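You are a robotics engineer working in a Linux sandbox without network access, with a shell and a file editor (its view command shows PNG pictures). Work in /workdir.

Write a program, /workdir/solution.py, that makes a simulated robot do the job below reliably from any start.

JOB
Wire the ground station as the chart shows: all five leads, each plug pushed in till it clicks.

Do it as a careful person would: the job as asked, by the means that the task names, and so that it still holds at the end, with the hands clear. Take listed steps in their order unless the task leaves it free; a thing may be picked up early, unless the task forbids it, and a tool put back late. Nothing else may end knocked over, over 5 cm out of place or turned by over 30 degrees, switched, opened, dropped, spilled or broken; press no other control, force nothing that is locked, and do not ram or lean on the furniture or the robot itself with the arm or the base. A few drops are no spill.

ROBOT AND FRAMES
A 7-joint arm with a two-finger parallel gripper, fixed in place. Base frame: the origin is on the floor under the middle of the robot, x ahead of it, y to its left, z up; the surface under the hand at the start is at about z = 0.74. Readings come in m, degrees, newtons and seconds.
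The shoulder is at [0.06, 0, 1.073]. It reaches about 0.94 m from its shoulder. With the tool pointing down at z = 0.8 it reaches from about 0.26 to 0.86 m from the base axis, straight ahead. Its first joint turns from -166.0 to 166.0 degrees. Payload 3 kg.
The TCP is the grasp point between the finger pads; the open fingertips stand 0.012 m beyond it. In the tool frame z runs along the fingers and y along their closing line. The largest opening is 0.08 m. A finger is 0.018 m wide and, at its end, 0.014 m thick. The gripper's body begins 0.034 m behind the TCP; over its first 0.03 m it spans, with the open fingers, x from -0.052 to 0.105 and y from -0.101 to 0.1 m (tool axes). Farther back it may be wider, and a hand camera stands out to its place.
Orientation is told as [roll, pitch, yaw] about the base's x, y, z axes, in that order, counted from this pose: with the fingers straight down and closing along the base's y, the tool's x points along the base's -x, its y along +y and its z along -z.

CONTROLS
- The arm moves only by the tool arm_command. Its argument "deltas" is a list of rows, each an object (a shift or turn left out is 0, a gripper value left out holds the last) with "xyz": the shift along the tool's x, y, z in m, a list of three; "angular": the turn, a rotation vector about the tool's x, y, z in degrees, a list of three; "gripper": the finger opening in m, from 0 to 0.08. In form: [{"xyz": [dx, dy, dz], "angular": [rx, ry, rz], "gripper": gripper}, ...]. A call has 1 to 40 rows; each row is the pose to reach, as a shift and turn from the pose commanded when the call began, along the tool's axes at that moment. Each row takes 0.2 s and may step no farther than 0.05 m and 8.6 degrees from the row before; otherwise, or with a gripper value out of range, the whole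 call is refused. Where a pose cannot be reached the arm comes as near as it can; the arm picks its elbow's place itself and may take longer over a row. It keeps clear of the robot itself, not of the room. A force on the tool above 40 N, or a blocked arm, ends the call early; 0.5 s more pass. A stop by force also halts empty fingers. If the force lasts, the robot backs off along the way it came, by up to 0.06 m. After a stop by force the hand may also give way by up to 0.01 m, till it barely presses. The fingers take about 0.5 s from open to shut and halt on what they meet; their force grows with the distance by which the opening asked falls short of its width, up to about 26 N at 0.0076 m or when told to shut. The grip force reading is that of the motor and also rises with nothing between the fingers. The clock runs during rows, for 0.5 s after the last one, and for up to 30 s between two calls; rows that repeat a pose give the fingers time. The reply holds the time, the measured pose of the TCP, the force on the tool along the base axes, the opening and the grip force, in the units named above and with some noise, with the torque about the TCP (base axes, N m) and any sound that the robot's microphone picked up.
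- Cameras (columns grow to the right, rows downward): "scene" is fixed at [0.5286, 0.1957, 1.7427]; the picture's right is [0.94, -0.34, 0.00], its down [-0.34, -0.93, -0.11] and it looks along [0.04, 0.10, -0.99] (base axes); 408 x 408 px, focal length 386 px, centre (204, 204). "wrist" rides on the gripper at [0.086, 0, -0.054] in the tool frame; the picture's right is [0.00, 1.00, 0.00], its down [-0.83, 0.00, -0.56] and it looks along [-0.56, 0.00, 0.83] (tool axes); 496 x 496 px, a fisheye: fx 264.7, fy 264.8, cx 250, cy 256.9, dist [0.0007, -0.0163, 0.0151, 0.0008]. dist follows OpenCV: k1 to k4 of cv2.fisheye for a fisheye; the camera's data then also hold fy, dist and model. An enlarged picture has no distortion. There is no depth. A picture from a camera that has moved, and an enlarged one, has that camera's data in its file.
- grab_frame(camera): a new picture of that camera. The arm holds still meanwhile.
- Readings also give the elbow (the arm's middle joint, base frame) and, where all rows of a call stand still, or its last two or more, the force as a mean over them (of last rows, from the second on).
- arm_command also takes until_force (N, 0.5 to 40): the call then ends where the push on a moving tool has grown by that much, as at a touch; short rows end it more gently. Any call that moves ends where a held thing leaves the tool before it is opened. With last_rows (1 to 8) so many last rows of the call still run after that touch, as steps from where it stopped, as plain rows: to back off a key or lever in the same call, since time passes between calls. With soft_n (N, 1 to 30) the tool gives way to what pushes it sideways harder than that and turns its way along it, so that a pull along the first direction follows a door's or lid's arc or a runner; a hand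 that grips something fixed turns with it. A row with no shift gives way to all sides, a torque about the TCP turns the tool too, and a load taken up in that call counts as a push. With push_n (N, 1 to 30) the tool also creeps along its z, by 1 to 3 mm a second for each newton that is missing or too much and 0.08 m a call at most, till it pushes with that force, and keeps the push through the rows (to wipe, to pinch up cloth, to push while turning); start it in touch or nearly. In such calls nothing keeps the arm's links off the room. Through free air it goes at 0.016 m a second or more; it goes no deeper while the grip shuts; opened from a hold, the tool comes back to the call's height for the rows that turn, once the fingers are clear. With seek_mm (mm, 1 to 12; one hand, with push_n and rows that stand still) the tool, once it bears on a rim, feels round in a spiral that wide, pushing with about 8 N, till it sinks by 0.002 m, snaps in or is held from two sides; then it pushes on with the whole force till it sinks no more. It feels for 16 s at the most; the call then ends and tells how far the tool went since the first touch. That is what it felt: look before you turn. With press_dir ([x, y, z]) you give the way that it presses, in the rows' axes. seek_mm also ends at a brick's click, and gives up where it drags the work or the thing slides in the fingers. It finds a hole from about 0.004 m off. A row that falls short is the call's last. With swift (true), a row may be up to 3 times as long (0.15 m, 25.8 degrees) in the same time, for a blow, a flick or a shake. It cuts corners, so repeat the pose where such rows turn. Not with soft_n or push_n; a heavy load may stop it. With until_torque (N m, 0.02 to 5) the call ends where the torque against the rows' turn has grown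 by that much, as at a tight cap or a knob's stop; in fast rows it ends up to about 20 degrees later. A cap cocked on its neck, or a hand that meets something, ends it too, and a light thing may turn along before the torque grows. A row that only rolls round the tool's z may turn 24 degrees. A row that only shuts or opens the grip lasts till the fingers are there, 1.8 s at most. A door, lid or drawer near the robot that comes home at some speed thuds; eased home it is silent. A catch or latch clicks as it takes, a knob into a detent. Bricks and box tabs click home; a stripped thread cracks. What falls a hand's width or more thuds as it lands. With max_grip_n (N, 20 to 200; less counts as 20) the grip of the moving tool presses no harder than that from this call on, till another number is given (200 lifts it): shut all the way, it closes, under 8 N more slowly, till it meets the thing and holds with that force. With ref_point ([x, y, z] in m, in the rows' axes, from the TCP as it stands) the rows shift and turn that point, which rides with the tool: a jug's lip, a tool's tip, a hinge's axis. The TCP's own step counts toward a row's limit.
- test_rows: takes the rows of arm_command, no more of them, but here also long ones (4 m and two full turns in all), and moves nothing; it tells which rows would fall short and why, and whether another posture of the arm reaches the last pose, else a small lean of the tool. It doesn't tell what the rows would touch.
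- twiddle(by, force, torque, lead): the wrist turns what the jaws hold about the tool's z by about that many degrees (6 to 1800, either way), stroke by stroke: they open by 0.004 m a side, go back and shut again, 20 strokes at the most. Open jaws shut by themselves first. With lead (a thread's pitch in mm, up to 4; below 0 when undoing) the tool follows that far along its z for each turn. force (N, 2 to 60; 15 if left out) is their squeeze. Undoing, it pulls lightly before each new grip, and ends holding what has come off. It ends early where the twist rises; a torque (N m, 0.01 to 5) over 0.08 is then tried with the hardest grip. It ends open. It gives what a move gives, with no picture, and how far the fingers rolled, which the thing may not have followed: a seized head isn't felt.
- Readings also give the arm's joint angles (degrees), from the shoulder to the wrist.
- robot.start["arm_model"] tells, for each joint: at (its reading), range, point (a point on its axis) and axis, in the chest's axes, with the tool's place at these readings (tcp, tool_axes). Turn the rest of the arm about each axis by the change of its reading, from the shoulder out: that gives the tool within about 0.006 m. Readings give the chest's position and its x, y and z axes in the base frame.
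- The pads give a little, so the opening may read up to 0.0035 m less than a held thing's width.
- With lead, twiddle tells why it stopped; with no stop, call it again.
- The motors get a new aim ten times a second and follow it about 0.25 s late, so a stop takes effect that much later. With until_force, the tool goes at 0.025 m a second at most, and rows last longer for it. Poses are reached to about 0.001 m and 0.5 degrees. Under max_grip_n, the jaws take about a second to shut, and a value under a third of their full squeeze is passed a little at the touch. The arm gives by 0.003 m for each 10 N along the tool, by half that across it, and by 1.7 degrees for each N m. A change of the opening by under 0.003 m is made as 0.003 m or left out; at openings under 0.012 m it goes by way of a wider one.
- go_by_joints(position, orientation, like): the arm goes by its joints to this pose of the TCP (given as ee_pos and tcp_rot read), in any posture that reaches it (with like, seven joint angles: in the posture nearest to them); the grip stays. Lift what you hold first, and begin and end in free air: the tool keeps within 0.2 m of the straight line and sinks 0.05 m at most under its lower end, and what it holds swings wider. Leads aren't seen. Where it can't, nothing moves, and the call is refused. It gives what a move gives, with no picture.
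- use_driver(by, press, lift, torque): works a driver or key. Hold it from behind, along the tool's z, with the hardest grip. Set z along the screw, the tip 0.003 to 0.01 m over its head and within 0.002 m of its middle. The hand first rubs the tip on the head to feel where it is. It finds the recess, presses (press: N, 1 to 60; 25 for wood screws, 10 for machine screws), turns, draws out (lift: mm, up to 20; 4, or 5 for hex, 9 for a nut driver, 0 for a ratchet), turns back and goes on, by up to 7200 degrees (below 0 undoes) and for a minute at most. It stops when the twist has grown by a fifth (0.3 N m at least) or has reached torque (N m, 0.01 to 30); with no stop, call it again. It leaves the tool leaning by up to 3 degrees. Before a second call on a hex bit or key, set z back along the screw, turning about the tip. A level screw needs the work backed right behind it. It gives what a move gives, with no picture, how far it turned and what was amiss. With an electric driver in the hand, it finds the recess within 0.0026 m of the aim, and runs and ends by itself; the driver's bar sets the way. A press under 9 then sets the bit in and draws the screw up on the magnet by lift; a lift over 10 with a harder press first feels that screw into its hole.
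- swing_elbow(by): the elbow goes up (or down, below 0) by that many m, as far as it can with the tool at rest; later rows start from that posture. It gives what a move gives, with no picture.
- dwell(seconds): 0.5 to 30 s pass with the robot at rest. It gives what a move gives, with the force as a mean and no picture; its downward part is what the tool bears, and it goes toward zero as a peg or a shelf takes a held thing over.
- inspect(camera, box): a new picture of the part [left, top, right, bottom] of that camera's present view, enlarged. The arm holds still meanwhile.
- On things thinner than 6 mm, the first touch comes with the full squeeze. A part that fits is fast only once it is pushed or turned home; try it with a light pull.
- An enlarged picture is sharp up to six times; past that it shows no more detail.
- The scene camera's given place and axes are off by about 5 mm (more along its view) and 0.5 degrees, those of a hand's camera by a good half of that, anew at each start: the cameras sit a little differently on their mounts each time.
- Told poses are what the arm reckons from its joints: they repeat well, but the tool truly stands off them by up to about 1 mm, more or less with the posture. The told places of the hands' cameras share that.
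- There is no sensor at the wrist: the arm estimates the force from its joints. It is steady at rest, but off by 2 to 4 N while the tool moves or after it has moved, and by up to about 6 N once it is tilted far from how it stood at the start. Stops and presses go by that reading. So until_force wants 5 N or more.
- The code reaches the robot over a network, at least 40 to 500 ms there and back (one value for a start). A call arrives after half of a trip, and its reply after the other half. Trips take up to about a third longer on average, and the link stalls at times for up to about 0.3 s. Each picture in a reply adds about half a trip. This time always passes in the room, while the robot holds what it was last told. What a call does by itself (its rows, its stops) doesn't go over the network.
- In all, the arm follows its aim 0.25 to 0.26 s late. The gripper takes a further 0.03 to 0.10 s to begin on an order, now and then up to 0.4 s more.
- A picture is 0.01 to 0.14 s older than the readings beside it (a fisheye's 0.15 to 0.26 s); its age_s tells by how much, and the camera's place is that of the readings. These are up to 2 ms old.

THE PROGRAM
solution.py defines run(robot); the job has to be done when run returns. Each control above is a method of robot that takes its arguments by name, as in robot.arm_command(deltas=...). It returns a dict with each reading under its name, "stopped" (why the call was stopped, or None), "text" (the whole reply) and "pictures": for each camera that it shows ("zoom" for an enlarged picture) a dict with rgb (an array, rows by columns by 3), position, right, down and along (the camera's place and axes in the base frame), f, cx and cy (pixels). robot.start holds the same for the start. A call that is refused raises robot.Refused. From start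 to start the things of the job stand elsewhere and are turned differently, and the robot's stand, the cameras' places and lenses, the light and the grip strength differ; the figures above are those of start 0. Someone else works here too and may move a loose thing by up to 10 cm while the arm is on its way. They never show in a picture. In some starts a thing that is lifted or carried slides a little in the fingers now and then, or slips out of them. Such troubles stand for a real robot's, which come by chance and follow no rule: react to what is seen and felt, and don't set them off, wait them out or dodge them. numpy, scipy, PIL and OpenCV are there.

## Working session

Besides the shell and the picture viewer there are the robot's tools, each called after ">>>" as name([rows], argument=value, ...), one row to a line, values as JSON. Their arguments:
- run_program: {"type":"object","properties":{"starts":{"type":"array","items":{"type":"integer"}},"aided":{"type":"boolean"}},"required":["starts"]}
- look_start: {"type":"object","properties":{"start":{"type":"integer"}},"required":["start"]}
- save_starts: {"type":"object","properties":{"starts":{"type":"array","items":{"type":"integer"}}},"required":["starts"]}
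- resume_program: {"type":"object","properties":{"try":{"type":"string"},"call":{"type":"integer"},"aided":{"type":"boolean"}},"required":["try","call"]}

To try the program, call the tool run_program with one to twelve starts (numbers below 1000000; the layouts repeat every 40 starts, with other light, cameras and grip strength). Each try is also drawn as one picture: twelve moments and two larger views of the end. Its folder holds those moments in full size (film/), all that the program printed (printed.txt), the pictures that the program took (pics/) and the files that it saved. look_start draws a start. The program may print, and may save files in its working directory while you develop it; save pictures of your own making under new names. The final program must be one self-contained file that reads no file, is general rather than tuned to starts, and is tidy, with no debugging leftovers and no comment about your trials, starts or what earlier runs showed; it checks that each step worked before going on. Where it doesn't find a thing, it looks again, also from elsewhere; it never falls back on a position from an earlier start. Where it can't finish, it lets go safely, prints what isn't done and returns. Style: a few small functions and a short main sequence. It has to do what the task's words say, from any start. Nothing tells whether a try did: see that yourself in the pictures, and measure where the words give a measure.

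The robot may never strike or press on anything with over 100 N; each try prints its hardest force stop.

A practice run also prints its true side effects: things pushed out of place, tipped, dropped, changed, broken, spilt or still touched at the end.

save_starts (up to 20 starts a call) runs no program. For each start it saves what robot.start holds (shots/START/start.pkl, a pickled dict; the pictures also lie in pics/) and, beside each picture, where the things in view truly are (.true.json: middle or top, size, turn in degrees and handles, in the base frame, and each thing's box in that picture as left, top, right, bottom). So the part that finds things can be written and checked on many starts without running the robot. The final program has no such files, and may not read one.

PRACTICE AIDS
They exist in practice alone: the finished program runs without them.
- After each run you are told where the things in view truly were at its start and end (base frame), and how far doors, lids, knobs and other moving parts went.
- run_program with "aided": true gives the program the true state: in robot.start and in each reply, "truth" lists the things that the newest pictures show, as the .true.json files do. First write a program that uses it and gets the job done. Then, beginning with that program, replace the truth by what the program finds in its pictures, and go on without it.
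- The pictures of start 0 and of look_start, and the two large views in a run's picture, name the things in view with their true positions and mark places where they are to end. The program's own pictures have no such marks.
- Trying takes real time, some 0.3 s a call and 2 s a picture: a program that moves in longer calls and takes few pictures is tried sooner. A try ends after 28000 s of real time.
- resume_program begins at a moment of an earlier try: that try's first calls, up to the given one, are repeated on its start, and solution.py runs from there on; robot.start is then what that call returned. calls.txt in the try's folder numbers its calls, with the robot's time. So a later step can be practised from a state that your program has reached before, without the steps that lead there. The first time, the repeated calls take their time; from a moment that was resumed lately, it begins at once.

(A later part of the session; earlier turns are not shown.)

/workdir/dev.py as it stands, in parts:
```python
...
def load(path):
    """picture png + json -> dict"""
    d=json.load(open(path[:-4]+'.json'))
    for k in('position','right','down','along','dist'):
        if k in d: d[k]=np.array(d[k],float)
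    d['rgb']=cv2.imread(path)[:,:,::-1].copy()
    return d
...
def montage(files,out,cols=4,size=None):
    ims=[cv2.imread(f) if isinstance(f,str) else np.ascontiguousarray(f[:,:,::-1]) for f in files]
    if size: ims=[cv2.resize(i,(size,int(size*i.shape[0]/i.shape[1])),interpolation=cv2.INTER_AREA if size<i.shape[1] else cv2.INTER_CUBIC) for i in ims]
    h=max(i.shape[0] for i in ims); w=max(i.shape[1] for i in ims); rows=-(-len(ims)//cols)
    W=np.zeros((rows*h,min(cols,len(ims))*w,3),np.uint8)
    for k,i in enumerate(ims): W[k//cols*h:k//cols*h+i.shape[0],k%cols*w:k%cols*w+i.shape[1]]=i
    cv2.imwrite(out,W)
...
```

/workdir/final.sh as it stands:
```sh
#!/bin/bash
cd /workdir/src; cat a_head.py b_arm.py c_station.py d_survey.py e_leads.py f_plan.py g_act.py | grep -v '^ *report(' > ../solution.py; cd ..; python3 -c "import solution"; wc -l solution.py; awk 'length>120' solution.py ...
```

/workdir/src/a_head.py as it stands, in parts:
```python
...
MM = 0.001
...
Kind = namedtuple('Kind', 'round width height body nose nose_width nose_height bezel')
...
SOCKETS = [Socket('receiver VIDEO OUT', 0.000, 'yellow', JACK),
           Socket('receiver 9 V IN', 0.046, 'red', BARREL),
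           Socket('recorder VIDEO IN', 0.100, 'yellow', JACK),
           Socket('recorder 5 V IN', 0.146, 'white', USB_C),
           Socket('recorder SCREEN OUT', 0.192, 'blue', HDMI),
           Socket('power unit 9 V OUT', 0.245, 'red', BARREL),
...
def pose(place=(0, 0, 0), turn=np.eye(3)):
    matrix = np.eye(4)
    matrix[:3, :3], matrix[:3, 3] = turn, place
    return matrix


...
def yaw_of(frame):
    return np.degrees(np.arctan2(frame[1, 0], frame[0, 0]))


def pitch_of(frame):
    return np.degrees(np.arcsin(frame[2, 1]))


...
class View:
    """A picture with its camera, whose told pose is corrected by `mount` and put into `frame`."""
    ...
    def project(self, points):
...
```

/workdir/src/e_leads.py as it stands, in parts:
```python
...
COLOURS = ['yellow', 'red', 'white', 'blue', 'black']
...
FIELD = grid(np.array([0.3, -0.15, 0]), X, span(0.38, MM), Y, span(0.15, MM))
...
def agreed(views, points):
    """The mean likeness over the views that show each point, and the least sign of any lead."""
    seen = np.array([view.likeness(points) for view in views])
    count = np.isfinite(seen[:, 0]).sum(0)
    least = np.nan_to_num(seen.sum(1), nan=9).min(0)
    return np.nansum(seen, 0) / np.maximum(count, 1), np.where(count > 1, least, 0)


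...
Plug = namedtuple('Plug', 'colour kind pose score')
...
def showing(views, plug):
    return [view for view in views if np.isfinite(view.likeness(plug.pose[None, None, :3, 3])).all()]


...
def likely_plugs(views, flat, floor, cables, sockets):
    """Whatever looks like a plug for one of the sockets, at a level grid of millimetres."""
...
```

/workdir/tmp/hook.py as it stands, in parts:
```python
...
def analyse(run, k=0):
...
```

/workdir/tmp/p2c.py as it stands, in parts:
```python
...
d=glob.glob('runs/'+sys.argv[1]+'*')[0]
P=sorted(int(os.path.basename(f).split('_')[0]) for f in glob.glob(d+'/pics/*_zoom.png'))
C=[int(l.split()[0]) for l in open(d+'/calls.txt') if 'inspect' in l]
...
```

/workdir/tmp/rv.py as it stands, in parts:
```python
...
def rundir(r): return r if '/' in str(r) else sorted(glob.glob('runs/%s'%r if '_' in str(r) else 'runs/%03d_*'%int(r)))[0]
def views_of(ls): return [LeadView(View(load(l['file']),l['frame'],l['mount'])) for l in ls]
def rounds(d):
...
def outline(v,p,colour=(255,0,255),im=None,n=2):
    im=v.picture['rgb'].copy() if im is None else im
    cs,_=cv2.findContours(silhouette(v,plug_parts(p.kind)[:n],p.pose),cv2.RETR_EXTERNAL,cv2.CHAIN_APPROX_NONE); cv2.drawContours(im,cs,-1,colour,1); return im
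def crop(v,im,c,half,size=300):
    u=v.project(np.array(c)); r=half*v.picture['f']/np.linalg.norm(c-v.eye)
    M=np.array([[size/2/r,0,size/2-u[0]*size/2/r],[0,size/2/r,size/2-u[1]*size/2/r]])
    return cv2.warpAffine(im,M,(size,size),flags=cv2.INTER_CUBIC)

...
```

View /workdir/tmp/m.png

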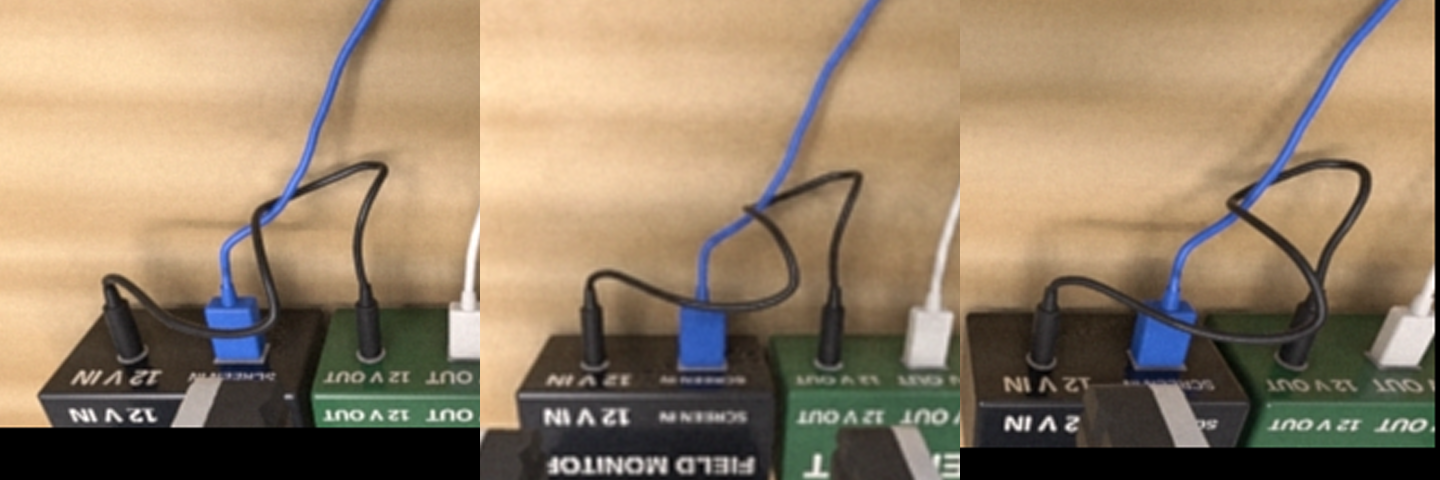

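```bash
cd /workdir && ./final.sh; cmp solution.py tmp/final_068.py && echo same; cp -r src tmp/src_068; grep -n -i -E "report|debug|pickle|open\(|trial|start [0-9]|print" solution.py; python3 - <<'E'
import ast,re
s=open('/workdir/solution.py').read(); t=ast.parse(s)
names=[n.name for n in ast.walk(t) if isinstance(n,(ast.FunctionDef,ast.ClassDef))]+[x.id for n in t.body if isinstance(n,ast.Assign) for g in n.targets for x in ast.walk(g) if isinstance(x,ast.Name)]+[a.asname or a.name for n in t.body if isinstance(n,(ast.Import,ast.ImportFrom)) for a in n.names]
print('unused:',[n for n in names if len(re.findall(r'\b%s\b'%n,s))<2])
E
```

```text
1320 solution.py
same
534:            trials = x + size * np.vstack([steps, -steps])
535:            scores = [score(trial) for trial in trials]
538:            x, best = trials[np.argmax(scores)], max(scores)
555:        trial = place(x)
556:        return sum(taken_in(signs, silhouette(view, parts, trial)) for view, signs in zip(views, evidence))
1313:            print('The ground station was not found.')
1315:        print(f'The robot refused a call: {refusal}')
1319:            print(f'Not done: the {socket.colour} lead is not plugged into {socket.name}.')
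1320:    print(f'{len(clicked)} of {len(SOCKETS)} plugs have clicked home.')
unused: ['run']
```

>>> run_program(starts=[1000,1007,1014,1021,1028,1035,1042,1049,1056,1063,1070,1077])

```text
start 1000: the program ran to its end; ended at 732 s after 495 calls; force stops 0; side effects: none; picture: runs/069_start1000/film.png
truly, at the start (base frame, m): yellow lead middle [0.363, 0.388, 0.742]; yellow lead plug middle [0.383, 0.485, 0.745], turned -25.0 degrees; yellow lead plug middle [0.426, 0.465, 0.745], turned -25.0 degrees; red lead middle [0.412, 0.339, 0.742]; red lead plug middle [0.488, 0.431, 0.745], turned -51.0 degrees; red lead plug middle [0.514, 0.392, 0.745], turned -52.0 degrees; white lead middle [0.477, 0.303, 0.742]; white lead plug middle [0.551, 0.374, 0.744], turned -59.0 degrees; white lead plug middle [0.573, 0.331, 0.744], turned -61.0 degrees; blue lead middle [0.577, 0.18, 0.742]; blue lead plug middle [0.63, 0.285, 0.745], turned -38.0 degrees; blue lead plug middle [0.667, 0.255, 0.745], turned -38.0 degrees; black lead middle [0.644, 0.098, 0.742]; black lead plug middle [0.64, 0.195, 0.745], turned -11.0 degrees; black lead plug middle [0.687, 0.186, 0.745], turned -11.0 degrees
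truly, at the end (base frame, m): yellow lead middle [0.418, 0.446, 0.759]; yellow lead plug middle [0.45, 0.546, 0.776], turned -45.0 degrees; yellow lead plug middle [0.521, 0.475, 0.775], turned -45.0 degrees; red lead middle [0.477, 0.368, 0.757]; red lead plug middle [0.48, 0.511, 0.776], turned -45.0 degrees; red lead plug middle [0.621, 0.371, 0.775], turned -45.0 degrees; white lead middle [0.539, 0.325, 0.758]; white lead plug middle [0.552, 0.442, 0.776], turned -45.0 degrees; white lead plug middle [0.654, 0.339, 0.776], turned -45.0 degrees; blue lead middle [0.584, 0.263, 0.759]; blue lead plug middle [0.583, 0.408, 0.776], turned -45.0 degrees; blue lead plug middle [0.729, 0.262, 0.776], turned -45.0 degrees; black lead middle [0.663, 0.201, 0.758]; black lead plug middle [0.686, 0.305, 0.775], turned -45.0 degrees; black lead plug middle [0.766, 0.226, 0.776], turned -45.0 degrees; wiring chart middle [0.789, 0.58, 0.888], turned -36.0 degrees
10 of 10 plugs have clicked home.

start 1007: the program ran to its end; ended at 711 s after 495 calls; force stops 0; side effects: none; picture: runs/069_start1007/film.png
truly, at the start (base frame, m): yellow lead middle [0.293, 0.593, 0.742]; yellow lead plug middle [0.349, 0.676, 0.745], turned -48.0 degrees; yellow lead plug middle [0.382, 0.64, 0.745], turned -48.0 degrees; red lead middle [0.332, 0.521, 0.742]; red lead plug middle [0.416, 0.603, 0.745], turned -57.0 degrees; red lead plug middle [0.442, 0.563, 0.745], turned -57.0 degrees; white lead middle [0.466, 0.481, 0.742]; white lead plug middle [0.505, 0.576, 0.744], turned -36.0 degrees; white lead plug middle [0.544, 0.547, 0.744], turned -36.0 degrees; blue lead middle [0.485, 0.393, 0.742]; blue lead plug middle [0.586, 0.452, 0.745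], turned -72.0 degrees; blue lead plug middle [0.601, 0.406, 0.745], turned -72.0 degrees; black lead middle [0.533, 0.278, 0.742]; black lead plug middle [0.607, 0.341, 0.745], turned -64.0 degrees; black lead plug middle [0.629, 0.298, 0.745], turned -64.0 degrees
truly, at the end (base frame, m): yellow lead middle [0.383, 0.622, 0.759]; yellow lead plug middle [0.415, 0.723, 0.776], turned -45.0 degrees; yellow lead plug middle [0.485, 0.652, 0.776], turned -45.0 degrees; red lead middle [0.442, 0.544, 0.759]; red lead plug middle [0.445, 0.688, 0.776], turned -45.0 degrees; red lead plug middle [0.586, 0.547, 0.776], turned -45.0 degrees; white lead middle [0.502, 0.503, 0.759]; white lead plug middle [0.517, 0.619, 0.776], turned -45.0 degrees; white lead plug middle [0.619, 0.515, 0.775], turned -45.0 degrees; blue lead middle [0.549, 0.44, 0.758]; blue lead plug middle [0.548, 0.585, 0.776], turned -44.0 degrees; blue lead plug middle [0.694, 0.439, 0.776], turned -45.0 degrees; black lead middle [0.627, 0.378, 0.759]; black lead plug middle [0.651, 0.482, 0.776], turned -45.0 degrees; black lead plug middle [0.731, 0.402, 0.776], turned -45.0 degrees; wiring chart middle [0.734, 0.703, 0.888], turned -40.0 degrees
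10 of 10 plugs have clicked home.

start 1014: the program ran to its end; ended at 680 s after 475 calls; force stops 0; side effects: none; picture: runs/069_start1014/film.png
truly, at the start (base frame, m): yellow lead middle [0.677, 0.117, 0.742]; yellow lead plug middle [0.776, 0.109, 0.745], turned -108.0 degrees; yellow lead plug middle [0.761, 0.063, 0.745], turned -108.0 degrees; red lead middle [0.593, -0.028, 0.742]; red lead plug middle [0.705, 0.007, 0.745], turned -84.0 degrees; red lead plug middle [0.71, -0.041, 0.745], turned -84.0 degrees; white lead middle [0.66, -0.123, 0.742]; white lead plug middle [0.756, -0.089, 0.744], turned -84.0 degrees; white lead plug middle [0.76, -0.137, 0.744], turned -84.0 degrees; blue lead middle [0.65, -0.241, 0.744]; blue lead plug middle [0.759, -0.209, 0.745], turned -77.0 degrees; blue lead plug middle [0.769, -0.256, 0.745], turned -77.0 degrees; black lead middle [0.545, -0.27, 0.742]; black lead plug middle [0.642, -0.276, 0.745], turned -108.0 degrees; black lead plug middle [0.628, -0.322, 0.745], turned -108.0 degrees
truly, at the end (base frame, m): yellow lead middle [0.711, 0.069, 0.759]; yellow lead plug middle [0.804, 0.118, 0.776], turned -90.0 degrees; yellow lead plug middle [0.804, 0.018, 0.776], turned -90.0 degrees; red lead middle [0.698, -0.027, 0.759]; red lead plug middle [0.801, 0.072, 0.776], turned -90.0 degrees; red lead plug middle [0.801, -0.127, 0.775], turned -90.0 degrees; white lead middle [0.711, -0.101, 0.758]; white lead plug middle [0.803, -0.028, 0.776], turned -89.0 degrees; white lead plug middle [0.802, -0.173, 0.775], turned -90.0 degrees; blue lead middle [0.7, -0.172, 0.757]; blue lead plug middle [0.801, -0.074, 0.776], turned -90.0 degrees; blue lead plug middle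 [0.801, -0.28, 0.776], turned -90.0 degrees; black lead middle [0.71, -0.276, 0.761]; black lead plug middle [0.801, -0.219, 0.775], turned -90.0 degrees; black lead plug middle [0.801, -0.332, 0.775], turned -90.0 degrees; lithium cell middle [0.785, -0.665, 0.779], turned 90.0 degrees
10 of 10 plugs have clicked home.

start 1021: the program ran to its end; ended at 935 s after 531 calls; force stops 0; side effects: none; picture: runs/069_start1021/film.png
truly, at the start (base frame, m): yellow lead middle [0.35, 0.441, 0.744]; yellow lead plug middle [0.422, 0.522, 0.745], turned -50.0 degrees; yellow lead plug middle [0.436, 0.47, 0.745], turned -51.0 degrees; red lead middle [0.358, 0.375, 0.743]; red lead plug middle [0.454, 0.418, 0.746], turned -87.0 degrees; red lead plug middle [0.484, 0.385, 0.745], turned -75.0 degrees; white lead middle [0.482, 0.255, 0.742]; white lead plug middle [0.539, 0.34, 0.744], turned -47.0 degrees; white lead plug middle [0.571, 0.305, 0.744], turned -47.0 degrees; blue lead middle [0.506, 0.178, 0.742]; blue lead plug middle [0.595, 0.255, 0.745], turned -61.0 degrees; blue lead plug middle [0.618, 0.213, 0.745], turned -61.0 degrees; black lead middle [0.621, 0.08, 0.742]; black lead plug middle [0.674, 0.162, 0.745], turned -46.0 degrees; black lead plug middle [0.707, 0.127, 0.745], turned -46.0 degrees
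truly, at the end (base frame, m): yellow lead middle [0.419, 0.445, 0.762]; yellow lead plug middle [0.45, 0.546, 0.776], turned -45.0 degrees; yellow lead plug middle [0.521, 0.475, 0.776], turned -45.0 degrees; red lead middle [0.478, 0.368, 0.759]; red lead plug middle [0.48, 0.511, 0.776], turned -46.0 degrees; red lead plug middle [0.621, 0.371, 0.776], turned -45.0 degrees; white lead middle [0.538, 0.326, 0.76]; white lead plug middle [0.552, 0.442, 0.776], turned -45.0 degrees; white lead plug middle [0.654, 0.339, 0.776], turned -45.0 degrees; blue lead middle [0.584, 0.264, 0.758]; blue lead plug middle [0.584, 0.408, 0.776], turned -45.0 degrees; blue lead plug middle [0.729, 0.262, 0.776], turned -45.0 degrees; black lead middle [0.662, 0.201, 0.762]; black lead plug middle [0.686, 0.305, 0.775], turned -45.0 degrees; black lead plug middle [0.766, 0.226, 0.776], turned -45.0 degrees; lithium cell middle [0.99, -0.021, 0.779], turned 135.0 degrees
10 of 10 plugs have clicked home.

start 1028: the program ran to its end; ended at 745 s after 473 calls; force stops 0; side effects: none; picture: runs/069_start1028/film.png
truly, at the start (base frame, m): yellow lead middle [0.597, 0.06, 0.742]; yellow lead plug middle [0.694, 0.083, 0.745], turned -90.0 degrees; yellow lead plug middle [0.694, 0.035, 0.745], turned -90.0 degrees; red lead middle [0.646, -0.012, 0.742]; red lead plug middle [0.76, 0.015, 0.745], turned -88.0 degrees; red lead plug middle [0.762, -0.033, 0.745], turned -88.0 degrees; white lead middle [0.579, -0.035, 0.743]; white lead plug middle [0.679, -0.017, 0.744], turned -93.0 degrees; white lead plug middle [0.676, -0.065, 0.744], turned -93.0 degrees; blue lead middle [0.639, -0.257, 0.744]; blue lead plug middle [0.744, -0.203,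 0.745], turned -75.0 degrees; blue lead plug middle [0.754, -0.25, 0.745], turned -76.0 degrees; black lead middle [0.637, -0.32, 0.744]; black lead plug middle [0.733, -0.308, 0.745], turned -95.0 degrees; black lead plug middle [0.73, -0.352, 0.745], turned -95.0 degrees
truly, at the end (base frame, m): yellow lead middle [0.711, 0.07, 0.759]; yellow lead plug middle [0.804, 0.118, 0.776], turned -90.0 degrees; yellow lead plug middle [0.804, 0.018, 0.776], turned -90.0 degrees; red lead middle [0.698, -0.026, 0.759]; red lead plug middle [0.801, 0.072, 0.776], turned -90.0 degrees; red lead plug middle [0.801, -0.127, 0.776], turned -90.0 degrees; white lead middle [0.71, -0.1, 0.764]; white lead plug middle [0.803, -0.028, 0.776], turned -89.0 degrees; white lead plug middle [0.802, -0.173, 0.776], turned -90.0 degrees; blue lead middle [0.699, -0.177, 0.759]; blue lead plug middle [0.801, -0.074, 0.776], turned -90.0 degrees; blue lead plug middle [0.801, -0.28, 0.777], turned -91.0 degrees; black lead middle [0.711, -0.278, 0.757]; black lead plug middle [0.801, -0.219, 0.775], turned -91.0 degrees; black lead plug middle [0.801, -0.332, 0.775], turned -89.0 degrees; lithium cell middle [0.785, -0.665, 0.779], turned 90.0 degrees
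10 of 10 plugs have clicked home.

start 1035: the program ran to its end; ended at 762 s after 479 calls; force stops 0; side effects: none; picture: runs/069_start1035/film.png
truly, at the start (base frame, m): yellow lead middle [0.319, 0.563, 0.742]; yellow lead plug middle [0.372, 0.647, 0.745], turned -46.0 degrees; yellow lead plug middle [0.405, 0.612, 0.745], turned -46.0 degrees; red lead middle [0.367, 0.47, 0.742]; red lead plug middle [0.431, 0.568, 0.745], turned -45.0 degrees; red lead plug middle [0.465, 0.534, 0.745], turned -45.0 degrees; white lead middle [0.404, 0.412, 0.742]; white lead plug middle [0.466, 0.493, 0.744], turned -51.0 degrees; white lead plug middle [0.496, 0.455, 0.744], turned -51.0 degrees; blue lead middle [0.418, 0.343, 0.742]; blue lead plug middle [0.515, 0.408, 0.745], turned -68.0 degrees; blue lead plug middle [0.533, 0.364, 0.745], turned -68.0 degrees; black lead middle [0.516, 0.224, 0.742]; black lead plug middle [0.557, 0.313, 0.745], turned -39.0 degrees; black lead plug middle [0.595, 0.283, 0.745], turned -39.0 degrees
truly, at the end (base frame, m): yellow lead middle [0.348, 0.587, 0.759]; yellow lead plug middle [0.379, 0.688, 0.776], turned -45.0 degrees; yellow lead plug middle [0.45, 0.617, 0.775], turned -45.0 degrees; red lead middle [0.405, 0.514, 0.757]; red lead plug middle [0.409, 0.653, 0.775], turned -45.0 degrees; red lead plug middle [0.55, 0.512, 0.775], turned -45.0 degrees; white lead middle [0.467, 0.468, 0.759]; white lead plug middle [0.481, 0.583, 0.776], turned -45.0 degrees; white lead plug middle [0.583, 0.48, 0.776], turned -45.0 degrees; blue lead middle [0.514, 0.405, 0.758]; blue lead plug middle [0.513, 0.549, 0.776], turned -45.0 degrees; blue lead plug middle [0.658, 0.404, 0.776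], turned -45.0 degrees; black lead middle [0.591, 0.343, 0.758]; black lead plug middle [0.615, 0.447, 0.775], turned -45.0 degrees; black lead plug middle [0.695, 0.367, 0.775], turned -45.0 degrees; lithium cell middle [0.919, 0.12, 0.779], turned 135.0 degrees
10 of 10 plugs have clicked home.

start 1042: the program ran to its end; ended at 774 s after 443 calls; force stops 0; side effects: none; picture: runs/069_start1042/film.png
truly, at the start (base frame, m): yellow lead middle [0.406, 0.464, 0.742]; yellow lead plug middle [0.455, 0.551, 0.745], turned -43.0 degrees; yellow lead plug middle [0.49, 0.518, 0.745], turned -43.0 degrees; red lead middle [0.434, 0.365, 0.742]; red lead plug middle [0.487, 0.47, 0.745], turned -39.0 degrees; red lead plug middle [0.525, 0.44, 0.745], turned -39.0 degrees; white lead middle [0.541, 0.288, 0.742]; white lead plug middle [0.593, 0.375, 0.744], turned -44.0 degrees; white lead plug middle [0.627, 0.341, 0.744], turned -44.0 degrees; blue lead middle [0.615, 0.241, 0.745]; blue lead plug middle [0.676, 0.341, 0.745], turned -43.0 degrees; blue lead plug middle [0.711, 0.308, 0.745], turned -43.0 degrees; black lead middle [0.59, 0.174, 0.744]; black lead plug middle [0.636, 0.26, 0.745], turned -41.0 degrees; black lead plug middle [0.672, 0.228, 0.745], turned -42.0 degrees
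truly, at the end (base frame, m): yellow lead middle [0.454, 0.479, 0.762]; yellow lead plug middle [0.485, 0.581, 0.776], turned -45.0 degrees; yellow lead plug middle [0.556, 0.511, 0.776], turned -45.0 degrees; red lead middle [0.513, 0.403, 0.757]; red lead plug middle [0.516, 0.547, 0.776], turned -45.0 degrees; red lead plug middle [0.656, 0.406, 0.776], turned -45.0 degrees; white lead middle [0.572, 0.363, 0.757]; white lead plug middle [0.587, 0.477, 0.776], turned -45.0 degrees; white lead plug middle [0.689, 0.374, 0.775], turned -45.0 degrees; blue lead middle [0.621, 0.298, 0.761]; blue lead plug middle [0.619, 0.443, 0.776], turned -45.0 degrees; blue lead plug middle [0.764, 0.298, 0.776], turned -45.0 degrees; black lead middle [0.697, 0.235, 0.764]; black lead plug middle [0.721, 0.341, 0.776], turned -45.0 degrees; black lead plug middle [0.801, 0.261, 0.776], turned -45.0 degrees; wiring chart middle [0.82, 0.602, 0.888], turned -51.0 degrees
10 of 10 plugs have clicked home.

start 1049: the program ran to its end; ended at 3878 s after 2807 calls; force stops 6, the hardest at 42 N; side effects: none; picture: runs/069_start1049/film.png
truly, at the start (base frame, m): yellow lead middle [0.226, 0.471, 0.742]; yellow lead plug middle [0.292, 0.546, 0.745], turned -55.0 degrees; yellow lead plug middle [0.32, 0.507, 0.745], turned -55.0 degrees; red lead middle [0.277, 0.384, 0.742]; red lead plug middle [0.349, 0.477, 0.745], turned -49.0 degrees; red lead plug middle [0.38, 0.441, 0.745], turned -50.0 degrees; white lead middle [0.349, 0.347, 0.742]; white lead plug middle [0.421, 0.419, 0.744], turned -59.0 degrees; white lead plug middle [0.446, 0.377, 0.744], turned -59.0 degrees; blue lead middle [0.517, 0.188, 0.744]; blue lead plug middle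 [0.511, 0.307, 0.745], turned -6.0 degrees; blue lead plug middle [0.556, 0.296, 0.745], turned -12.0 degrees; black lead middle [0.499, 0.189, 0.745]; black lead plug middle [0.575, 0.246, 0.746], turned -66.0 degrees; black lead plug middle [0.601, 0.197, 0.746], turned -77.0 degrees
truly, at the end (base frame, m): yellow lead middle [0.307, 0.494, 0.765]; yellow lead plug middle [0.344, 0.582, 0.776], turned -45.0 degrees; yellow lead plug middle [0.415, 0.511, 0.776], turned -45.0 degrees; red lead middle [0.384, 0.401, 0.759]; red lead plug middle [0.373, 0.546, 0.776], turned -46.0 degrees; red lead plug middle [0.514, 0.406, 0.776], turned -46.0 degrees; white lead middle [0.427, 0.372, 0.758]; white lead plug middle [0.446, 0.477, 0.776], turned -45.0 degrees; white lead plug middle [0.546, 0.375, 0.776], turned -52.0 degrees; blue lead middle [0.382, 0.339, 0.758]; blue lead plug middle [0.477, 0.443, 0.776], turned -46.0 degrees; blue lead plug middle [0.403, 0.369, 0.753], turned -110.0 degrees; black lead middle [0.549, 0.24, 0.77]; black lead plug middle [0.658, 0.26, 0.776], turned 133.0 degrees; black lead plug middle [0.578, 0.338, 0.775], turned 135.0 degrees; lithium cell middle [0.884, 0.014, 0.779], turned 135.0 degrees
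solution.py:959: RuntimeWarning: invalid value encountered in scalar divide
  cost += 200 * trailing * (far - move @ back / np.linalg.norm(back))
Not done: the blue lead is not plugged into monitor SCREEN IN.
9 of 10 plugs have clicked home.

start 1056: the program ran to its end; ended at 856 s after 435 calls; force stops 0; side effects: none; picture: runs/069_start1056/film.png
truly, at the start (base frame, m): yellow lead middle [0.361, 0.491, 0.742]; yellow lead plug middle [0.407, 0.58, 0.745], turned -41.0 degrees; yellow lead plug middle [0.443, 0.548, 0.745], turned -41.0 degrees; red lead middle [0.392, 0.411, 0.742]; red lead plug middle [0.456, 0.51, 0.745], turned -45.0 degrees; red lead plug middle [0.49, 0.477, 0.745], turned -45.0 degrees; white lead middle [0.513, 0.311, 0.742]; white lead plug middle [0.529, 0.411, 0.744], turned -23.0 degrees; white lead plug middle [0.573, 0.392, 0.744], turned -23.0 degrees; blue lead middle [0.549, 0.219, 0.742]; blue lead plug middle [0.602, 0.324, 0.745], turned -39.0 degrees; blue lead plug middle [0.639, 0.294, 0.745], turned -39.0 degrees; black lead middle [0.703, 0.159, 0.742]; black lead plug middle [0.706, 0.256, 0.745], turned -16.0 degrees; black lead plug middle [0.752, 0.243, 0.745], turned -16.0 degrees
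truly, at the end (base frame, m): yellow lead middle [0.419, 0.514, 0.762]; yellow lead plug middle [0.45, 0.617, 0.776], turned -45.0 degrees; yellow lead plug middle [0.521, 0.546, 0.776], turned -45.0 degrees; red lead middle [0.478, 0.438, 0.757]; red lead plug middle [0.48, 0.582, 0.776], turned -45.0 degrees; red lead plug middle [0.621, 0.441, 0.776], turned -45.0 degrees; white lead middle [0.538, 0.396, 0.759]; white lead plug middle [0.552, 0.512, 0.776], turned -45.0 degrees; white lead plug middle [0.654, 0.409, 0.776], turned -45.0 degrees; blue lead middle [0.584, 0.334, 0.759]; blue lead plug middle [0.584, 0.478, 0.776], turned -45.0 degrees; blue lead plug middle [0.729, 0.333, 0.776], turned -45.0 degrees; black lead middle [0.661, 0.272, 0.763]; black lead plug middle [0.686, 0.376, 0.776], turned -45.0 degrees; black lead plug middle [0.766, 0.296, 0.776], turned -45.0 degrees; lithium cell middle [0.99, 0.049, 0.779], turned 135.0 degrees
10 of 10 plugs have clicked home.

start 1063: the program ran to its end; ended at 960 s after 639 calls; force stops 0; side effects: none; picture: runs/069_start1063/film.png
truly, at the start (base frame, m): yellow lead middle [0.333, 0.573, 0.742]; yellow lead plug middle [0.39, 0.655, 0.745], turned -49.0 degrees; yellow lead plug middle [0.422, 0.618, 0.745], turned -49.0 degrees; red lead middle [0.394, 0.468, 0.742]; red lead plug middle [0.452, 0.571, 0.745], turned -41.0 degrees; red lead plug middle [0.488, 0.539, 0.745], turned -41.0 degrees; white lead middle [0.506, 0.422, 0.742]; white lead plug middle [0.546, 0.516, 0.744], turned -36.0 degrees; white lead plug middle [0.584, 0.487, 0.744], turned -36.0 degrees; blue lead middle [0.527, 0.347, 0.742]; blue lead plug middle [0.614, 0.426, 0.745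], turned -60.0 degrees; blue lead plug middle [0.639, 0.384, 0.745], turned -60.0 degrees; black lead middle [0.575, 0.228, 0.742]; black lead plug middle [0.64, 0.301, 0.745], turned -56.0 degrees; black lead plug middle [0.667, 0.262, 0.745], turned -56.0 degrees
truly, at the end (base frame, m): yellow lead middle [0.418, 0.586, 0.764]; yellow lead plug middle [0.45, 0.688, 0.776], turned -45.0 degrees; yellow lead plug middle [0.521, 0.617, 0.776], turned -45.0 degrees; red lead middle [0.478, 0.509, 0.759]; red lead plug middle [0.48, 0.653, 0.776], turned -45.0 degrees; red lead plug middle [0.621, 0.512, 0.776], turned -45.0 degrees; white lead middle [0.538, 0.467, 0.758]; white lead plug middle [0.552, 0.583, 0.775], turned -45.0 degrees; white lead plug middle [0.654, 0.48, 0.776], turned -45.0 degrees; blue lead middle [0.584, 0.405, 0.758]; blue lead plug middle [0.583, 0.549, 0.776], turned -45.0 degrees; blue lead plug middle [0.729, 0.404, 0.776], turned -45.0 degrees; black lead middle [0.663, 0.343, 0.759]; black lead plug middle [0.686, 0.447, 0.776], turned -45.0 degrees; black lead plug middle [0.766, 0.367, 0.776], turned -45.0 degrees; wiring chart middle [0.744, 0.708, 0.888], turned -45.0 degrees
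10 of 10 plugs have clicked home.

start 1070: the program ran to its end; ended at 805 s after 472 calls; force stops 0; side effects: none; picture: runs/069_start1070/film.png
truly, at the start (base frame, m): yellow lead middle [0.257, 0.412, 0.742]; yellow lead plug middle [0.303, 0.5, 0.745], turned -42.0 degrees; yellow lead plug middle [0.339, 0.468, 0.745], turned -42.0 degrees; red lead middle [0.353, 0.407, 0.743]; red lead plug middle [0.379, 0.521, 0.745], turned -24.0 degrees; red lead plug middle [0.422, 0.503, 0.745], turned -25.0 degrees; white lead middle [0.38, 0.402, 0.743]; white lead plug middle [0.455, 0.469, 0.745], turned -61.0 degrees; white lead plug middle [0.478, 0.429, 0.744], turned -61.0 degrees; blue lead middle [0.504, 0.219, 0.743]; blue lead plug middle [0.502, 0.336, 0.745], turned -12.0 degrees; blue lead plug middle [0.549, 0.327, 0.745], turned -10.0 degrees; black lead middle [0.503, 0.188, 0.745]; black lead plug middle [0.554, 0.273, 0.746], turned -45.0 degrees; black lead plug middle [0.596, 0.226, 0.745], turned -56.0 degrees
truly, at the end (base frame, m): yellow lead middle [0.313, 0.551, 0.759]; yellow lead plug middle [0.344, 0.652, 0.776], turned -45.0 degrees; yellow lead plug middle [0.415, 0.582, 0.776], turned -45.0 degrees; red lead middle [0.371, 0.474, 0.758]; red lead plug middle [0.374, 0.617, 0.776], turned -45.0 degrees; red lead plug middle [0.515, 0.477, 0.776], turned -45.0 degrees; white lead middle [0.432, 0.432, 0.759]; white lead plug middle [0.446, 0.548, 0.776], turned -45.0 degrees; white lead plug middle [0.548, 0.445, 0.776], turned -45.0 degrees; blue lead middle [0.477, 0.37, 0.76]; blue lead plug middle [0.477, 0.514, 0.776], turned -45.0 degrees; blue lead plug middle [0.623, 0.368, 0.777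], turned -46.0 degrees; black lead middle [0.557, 0.307, 0.758]; black lead plug middle [0.58, 0.412, 0.776], turned -45.0 degrees; black lead plug middle [0.66, 0.332, 0.775], turned -45.0 degrees; wiring chart middle [0.681, 0.705, 0.888], turned -32.0 degrees
10 of 10 plugs have clicked home.

start 1077: the program ran to its end; ended at 918 s after 632 calls; force stops 0; side effects: none; picture: runs/069_start1077/film.png
truly, at the start (base frame, m): yellow lead middle [0.272, 0.527, 0.742]; yellow lead plug middle [0.346, 0.594, 0.745], turned -62.0 degrees; yellow lead plug middle [0.368, 0.551, 0.745], turned -62.0 degrees; red lead middle [0.4, 0.386, 0.744]; red lead plug middle [0.43, 0.506, 0.745], turned -21.0 degrees; red lead plug middle [0.469, 0.474, 0.745], turned -21.0 degrees; white lead middle [0.419, 0.382, 0.744]; white lead plug middle [0.503, 0.439, 0.745], turned -70.0 degrees; white lead plug middle [0.519, 0.393, 0.744], turned -68.0 degrees; blue lead middle [0.503, 0.341, 0.745]; blue lead plug middle [0.581, 0.425, 0.745], turned -54.0 degrees; blue lead plug middle [0.609, 0.386, 0.745], turned -54.0 degrees; black lead middle [0.508, 0.258, 0.742]; black lead plug middle [0.565, 0.337, 0.745], turned -50.0 degrees; black lead plug middle [0.596, 0.301, 0.745], turned -50.0 degrees
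truly, at the end (base frame, m): yellow lead middle [0.382, 0.552, 0.759]; yellow lead plug middle [0.415, 0.652, 0.776], turned -45.0 degrees; yellow lead plug middle [0.485, 0.582, 0.776], turned -45.0 degrees; red lead middle [0.441, 0.474, 0.759]; red lead plug middle [0.445, 0.617, 0.776], turned -45.0 degrees; red lead plug middle [0.585, 0.477, 0.775], turned -45.0 degrees; white lead middle [0.506, 0.429, 0.76]; white lead plug middle [0.517, 0.548, 0.776], turned -45.0 degrees; white lead plug middle [0.619, 0.445, 0.776], turned -45.0 degrees; blue lead middle [0.542, 0.381, 0.759]; blue lead plug middle [0.548, 0.514, 0.776], turned -45.0 degrees; blue lead plug middle [0.694, 0.368, 0.776], turned -45.0 degrees; black lead middle [0.63, 0.305, 0.759]; black lead plug middle [0.651, 0.412, 0.776], turned -45.0 degrees; black lead plug middle [0.731, 0.332, 0.776], turned -45.0 degrees; wiring chart middle [0.73, 0.691, 0.888], turned -46.0 degrees
10 of 10 plugs have clicked home.
```

```bash
cd /workdir; cat > tmp/t_fin.py <<'E'
from rv import *
import re
d='runs/069_start1049'
L=open(d+'/calls.txt').read().splitlines()
print(len(L)); print('\n'.join(l[:170] for l in L[36:44]))
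print(len(glob.glob(d+'/pics/*.png')))
E
./py tmp/t_fin.py; ./py tmp/hook.py 068_start489 067_start369 066_start249 066_start289; grep -c . runs/069_start1049/printed.txt; ls runs/069_start1049 runs/069_start1049/film
```

```text
2807
37 48.5 s arm_command
38 48.5 s inspect
39 72.6 s arm_command
40 75.9 s arm_command
41 76.7 s arm_command
42 77.7 s arm_command
43 78.7 s arm_command
44 78.7 s inspect
634
4
runs/069_start1049:
calls.txt
film
film.png
pics
printed.txt
solution.py

runs/069_start1049/film:
00_0s.png
01_91s.png
02_177s.png
03_378s.png
04_588s.png
05_1008s.png
06_1244s.png
07_1707s.png
08_2102s.png
09_2876s.png
10_3361s.png
11_3878s.pngTraceback (most recent call last):
  File "/workdir/tmp/hook.py", line 41, in <module>
    t=time.time(); V,field,C,XS=analyse(run)
                                ~~~~~~~^^^^^
  File "/workdir/tmp/hook.py", line 32, in analyse
    sc=Scene(S['points'],S['colours'],[Plug(c,Kind(*kd),P,s) for c,kd,P,s in S['plugs']],dict(zip(SOCKETS,S['outs'])))
TypeError: Scene.__new__() missing 1 required positional argument: 'outs'
```

View /workdir/tmp/m.png

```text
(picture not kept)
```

```bash
cd /workdir && sed -i "s/sc=Scene(S\['points'\]/sc=Scene(V,S['points']/" tmp/hook.py && cat > tmp/t_9.py <<'E'
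from hook import *
V,field,C,XS=analyse('068_start489')
V.sort(key=lambda v:v.eye[0]); c=np.array([0.37,-0.17,0.005]); ims=[]
for v in V[3:5]:
    im=v.picture['rgb'].copy()
    if v is V[4]:
        for col in('blue','black'): cv2.polylines(im,[np.int32(v.project(np.c_[C[col][0],np.full(len(C[col][0]),0.004)]))],False,(255,0,255) if col=='blue' else (0,255,0),1)
    ims.append(crop(v,im,c,0.15,480))
d='runs/069_start1049'; F=sorted(glob.glob(d+'/pics/*_zoom.png'),key=lambda f:int(f.split('/')[-1].split('_')[0]))
l=rounds('runs/068_start489')[0]['scan'][0]; W=[View(load(f),l['frame'],l['mount']) for f in F]
W=[(f,w) for f,w in zip(F,W) if abs(w.eye[0]-0.41)<0.03 and w.eye[2]>0.18]
print(len(W))
for k in (0,3,5,7,9,12):
    f,w=W[k]; im=crop(w,w.picture['rgb'],np.array([0.37,-0.13,0.01]),0.15,480); cv2.putText(im,'r%d'%k,(3,15),0,0.5,(255,0,255),1); ims.append(im)
montage([cv2.resize(i,(380,380)) for i in ims],'tmp/m.png',4)
E
./py tmp/t_9.py
```

```text
82
```

View /workdir/tmp/m.png

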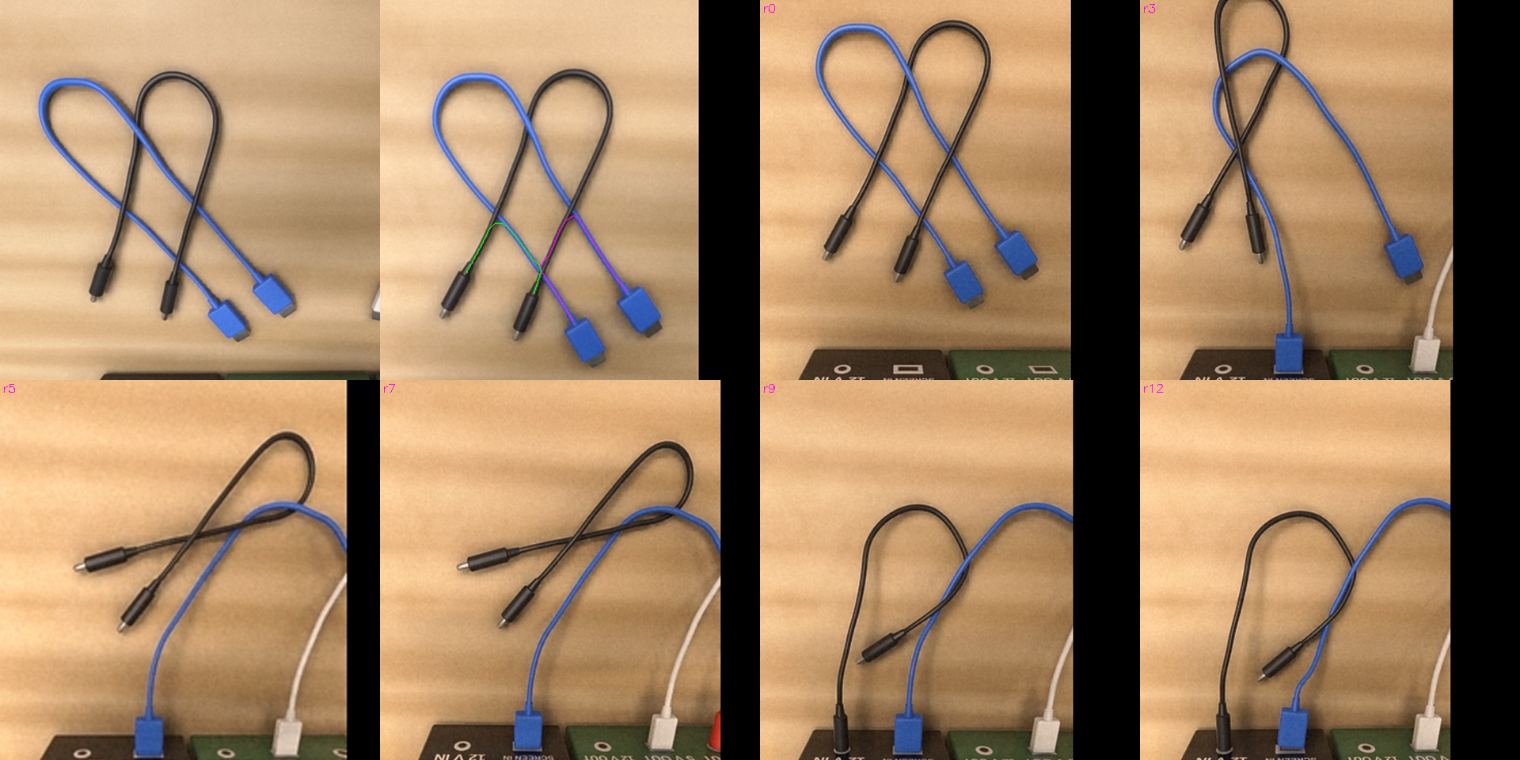

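```bash
cd /workdir && cat > tmp/t_9b.py <<'E'
from rv import *
ims=[]
for run,k in (('068_start489',9),('066_start249',None),('066_start289',None)):
    d=rundir(run); R={r['scan'][-1]['n']:r for r in rounds(d)}; SS=pickle.load(open(d+'/scenes.pkl','rb'))
    if k is None:
        L=open(d+'/lines.txt').read().splitlines(); print('\n'.join(l[:150] for l in L[8:13])); k=9
    S=SS[k]; V=views_of(R[S['n']]['scan']); V.sort(key=lambda v:v.eye[0])
    p=[Plug(c,Kind(*kd),P,s) for c,kd,P,s in S['plugs'] if c=='black'][0]
    print(run,(p.pose[:3,3]*1e3).round(),round(yaw_of(p.pose)),round(pitch_of(p.pose)),p.score,len(showing(V,p)))
    mean0=agreed(V,FIELD)[0]; floor=np.zeros(FIELD.shape[:2],bool); cables={c:S['points'][S['colours']==c] for c in COLOURS}
    for h in (5,10,15,20,25,30,40):
        print(h,[((q.pose[:3,3]*1e3).round().tolist(),round(yaw_of(q.pose)),round(float(q.score),2)) for q in list(likely_plugs(V,FIELD+h*MM*Z,floor,cables,[SOCKETS[7]]))[:1]])
    for v in V[2:6]: ims.append(crop(v,outline(v,p),p.pose[:3,3],0.06,330))
montage(ims,'tmp/m.png',4)
E
./py tmp/t_9b.py
```

```text
068_start489 [401. -82.   5.] -52 -1 1.0564453077501441 4
5 [([402.0, -81.0, 5.0], -50, 1.06)]
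10 [([400.0, -84.0, 10.0], -50, 0.94)]
15 [([-55.0, -289.0, 15.0], -90, 0.89)]
20 [([-46.0, -278.0, 20.0], 175, 0.93)]
25 [([-45.0, -274.0, 25.0], 175, 0.95)]
30 [([-45.0, -271.0, 30.0], 175, 0.95)]
40 [([-43.0, -264.0, 40.0], 175, 0.95)]
r8 n301 9 bla (408,-128,5) h-75 s1.19 c7.2 p4 a1 m-10 z17 e(25,2,0) | dz 6.2 F2 gap 9.1 MISS | --
r9 n322 9 bla (404,-128,6) h-78 s1.26 c6.2 p4 a-2 m-10 z17 e(25,0,0) | dz 6.4 F7 gap -11.0 MISS | --
r10 n345 9 bla (397,-129,5) h-78 s1.16 c6.6 p4 a-6 z17 e(25,5,0) | dz 6.6 F9 gap -11.0 MISS | --
r11 n368 9 bla (379,-129,6) h-73 s0.99 c5.6 p7 a-2 z17 e(24,7,0) | dz 1.9 F5 gap -1.4 | own 0.57 oth 0.00 sag 8.9 park (379,-179) --
r12 n395 9 bla (397,-197,5) h-40 s1.28 c2.0 a0 m-10 | dz 0.2 F0 gap -1.4 | own 0.98 oth 0.00 sag 0.00 dep -8.0 sag 0.00 dep -7.2 pus -2.2 OK
066_start249 [ 400. -111.    6.] -80 -7 1.2610893111203665 4
5 [([401.0, -111.0, 5.0], -80, 1.26)]
10 [([401.0, -112.0, 10.0], -80, 1.22)]
15 [([399.0, -113.0, 15.0], -80, 0.96)]
20 [([-46.0, -279.0, 20.0], 175, 0.95)]
25 [([-45.0, -276.0, 25.0], 175, 0.95)]
30 [([-44.0, -270.0, 30.0], 175, 0.95)]
40 [([316.0, -13.0, 40.0], 90, 0.96)]
r8 n288 9 bla (411,-122,5) h-70 s1.18 c7.4 p6 a1 m-20 z17 e(26,0,0) | dz 1.7 F4 gap -2.0 | own 0.85 oth 0.01 sag 0.32 dep -4.2 pus 6.3 OK
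r9 n322 7 bla (463,-82,8) h-103 s1.20 c4.1 p-6 a-3 m-20 e(21,-14,4) | dz 0.3 F-1 gap -1.0 | own 0.59 oth 0.00 <pop@331> sag 0.00 dep -4.4 pus 7.3 park
r10 n359 9 bla (353,-13,12) h68 s0.93 c7.6 CABLE a-59 m-64 z45 | dz -0.3 F2 gap -1.2 | park (330,-109) lif 1.00 --
r11 n384 9 bla (438,-97,8) h-9 s0.80 c2.3 p-16 a-4 fla 15.8 gap 10.0 f 0.80 fla 12.7 gap 9.8 f 12.6 | dz -0.0 F-0 gap -1.4 | own 0.87 oth 0.01 sag 0.5
r12 n422 7 bla (419,-120,14) h-55 s0.90 c0.3 p-20 a-2 | dz 9.6 F3 gap 6.2 MISS | --
066_start289 [463. -83.   8.] -104 -6 1.2025675467205348 3
5 [([464.0, -81.0, 5.0], -105, 1.2)]
10 [([464.0, -83.0, 10.0], -105, 1.24)]
15 [([462.0, -85.0, 15.0], -105, 1.11)]
20 [([-45.0, -277.0, 20.0], 175, 0.95)]
25 [([-44.0, -275.0, 25.0], 175, 0.95)]
30 [([-44.0, -272.0, 30.0], 175, 0.95)]
40 [([-42.0, -265.0, 40.0], 175, 0.95)]
```

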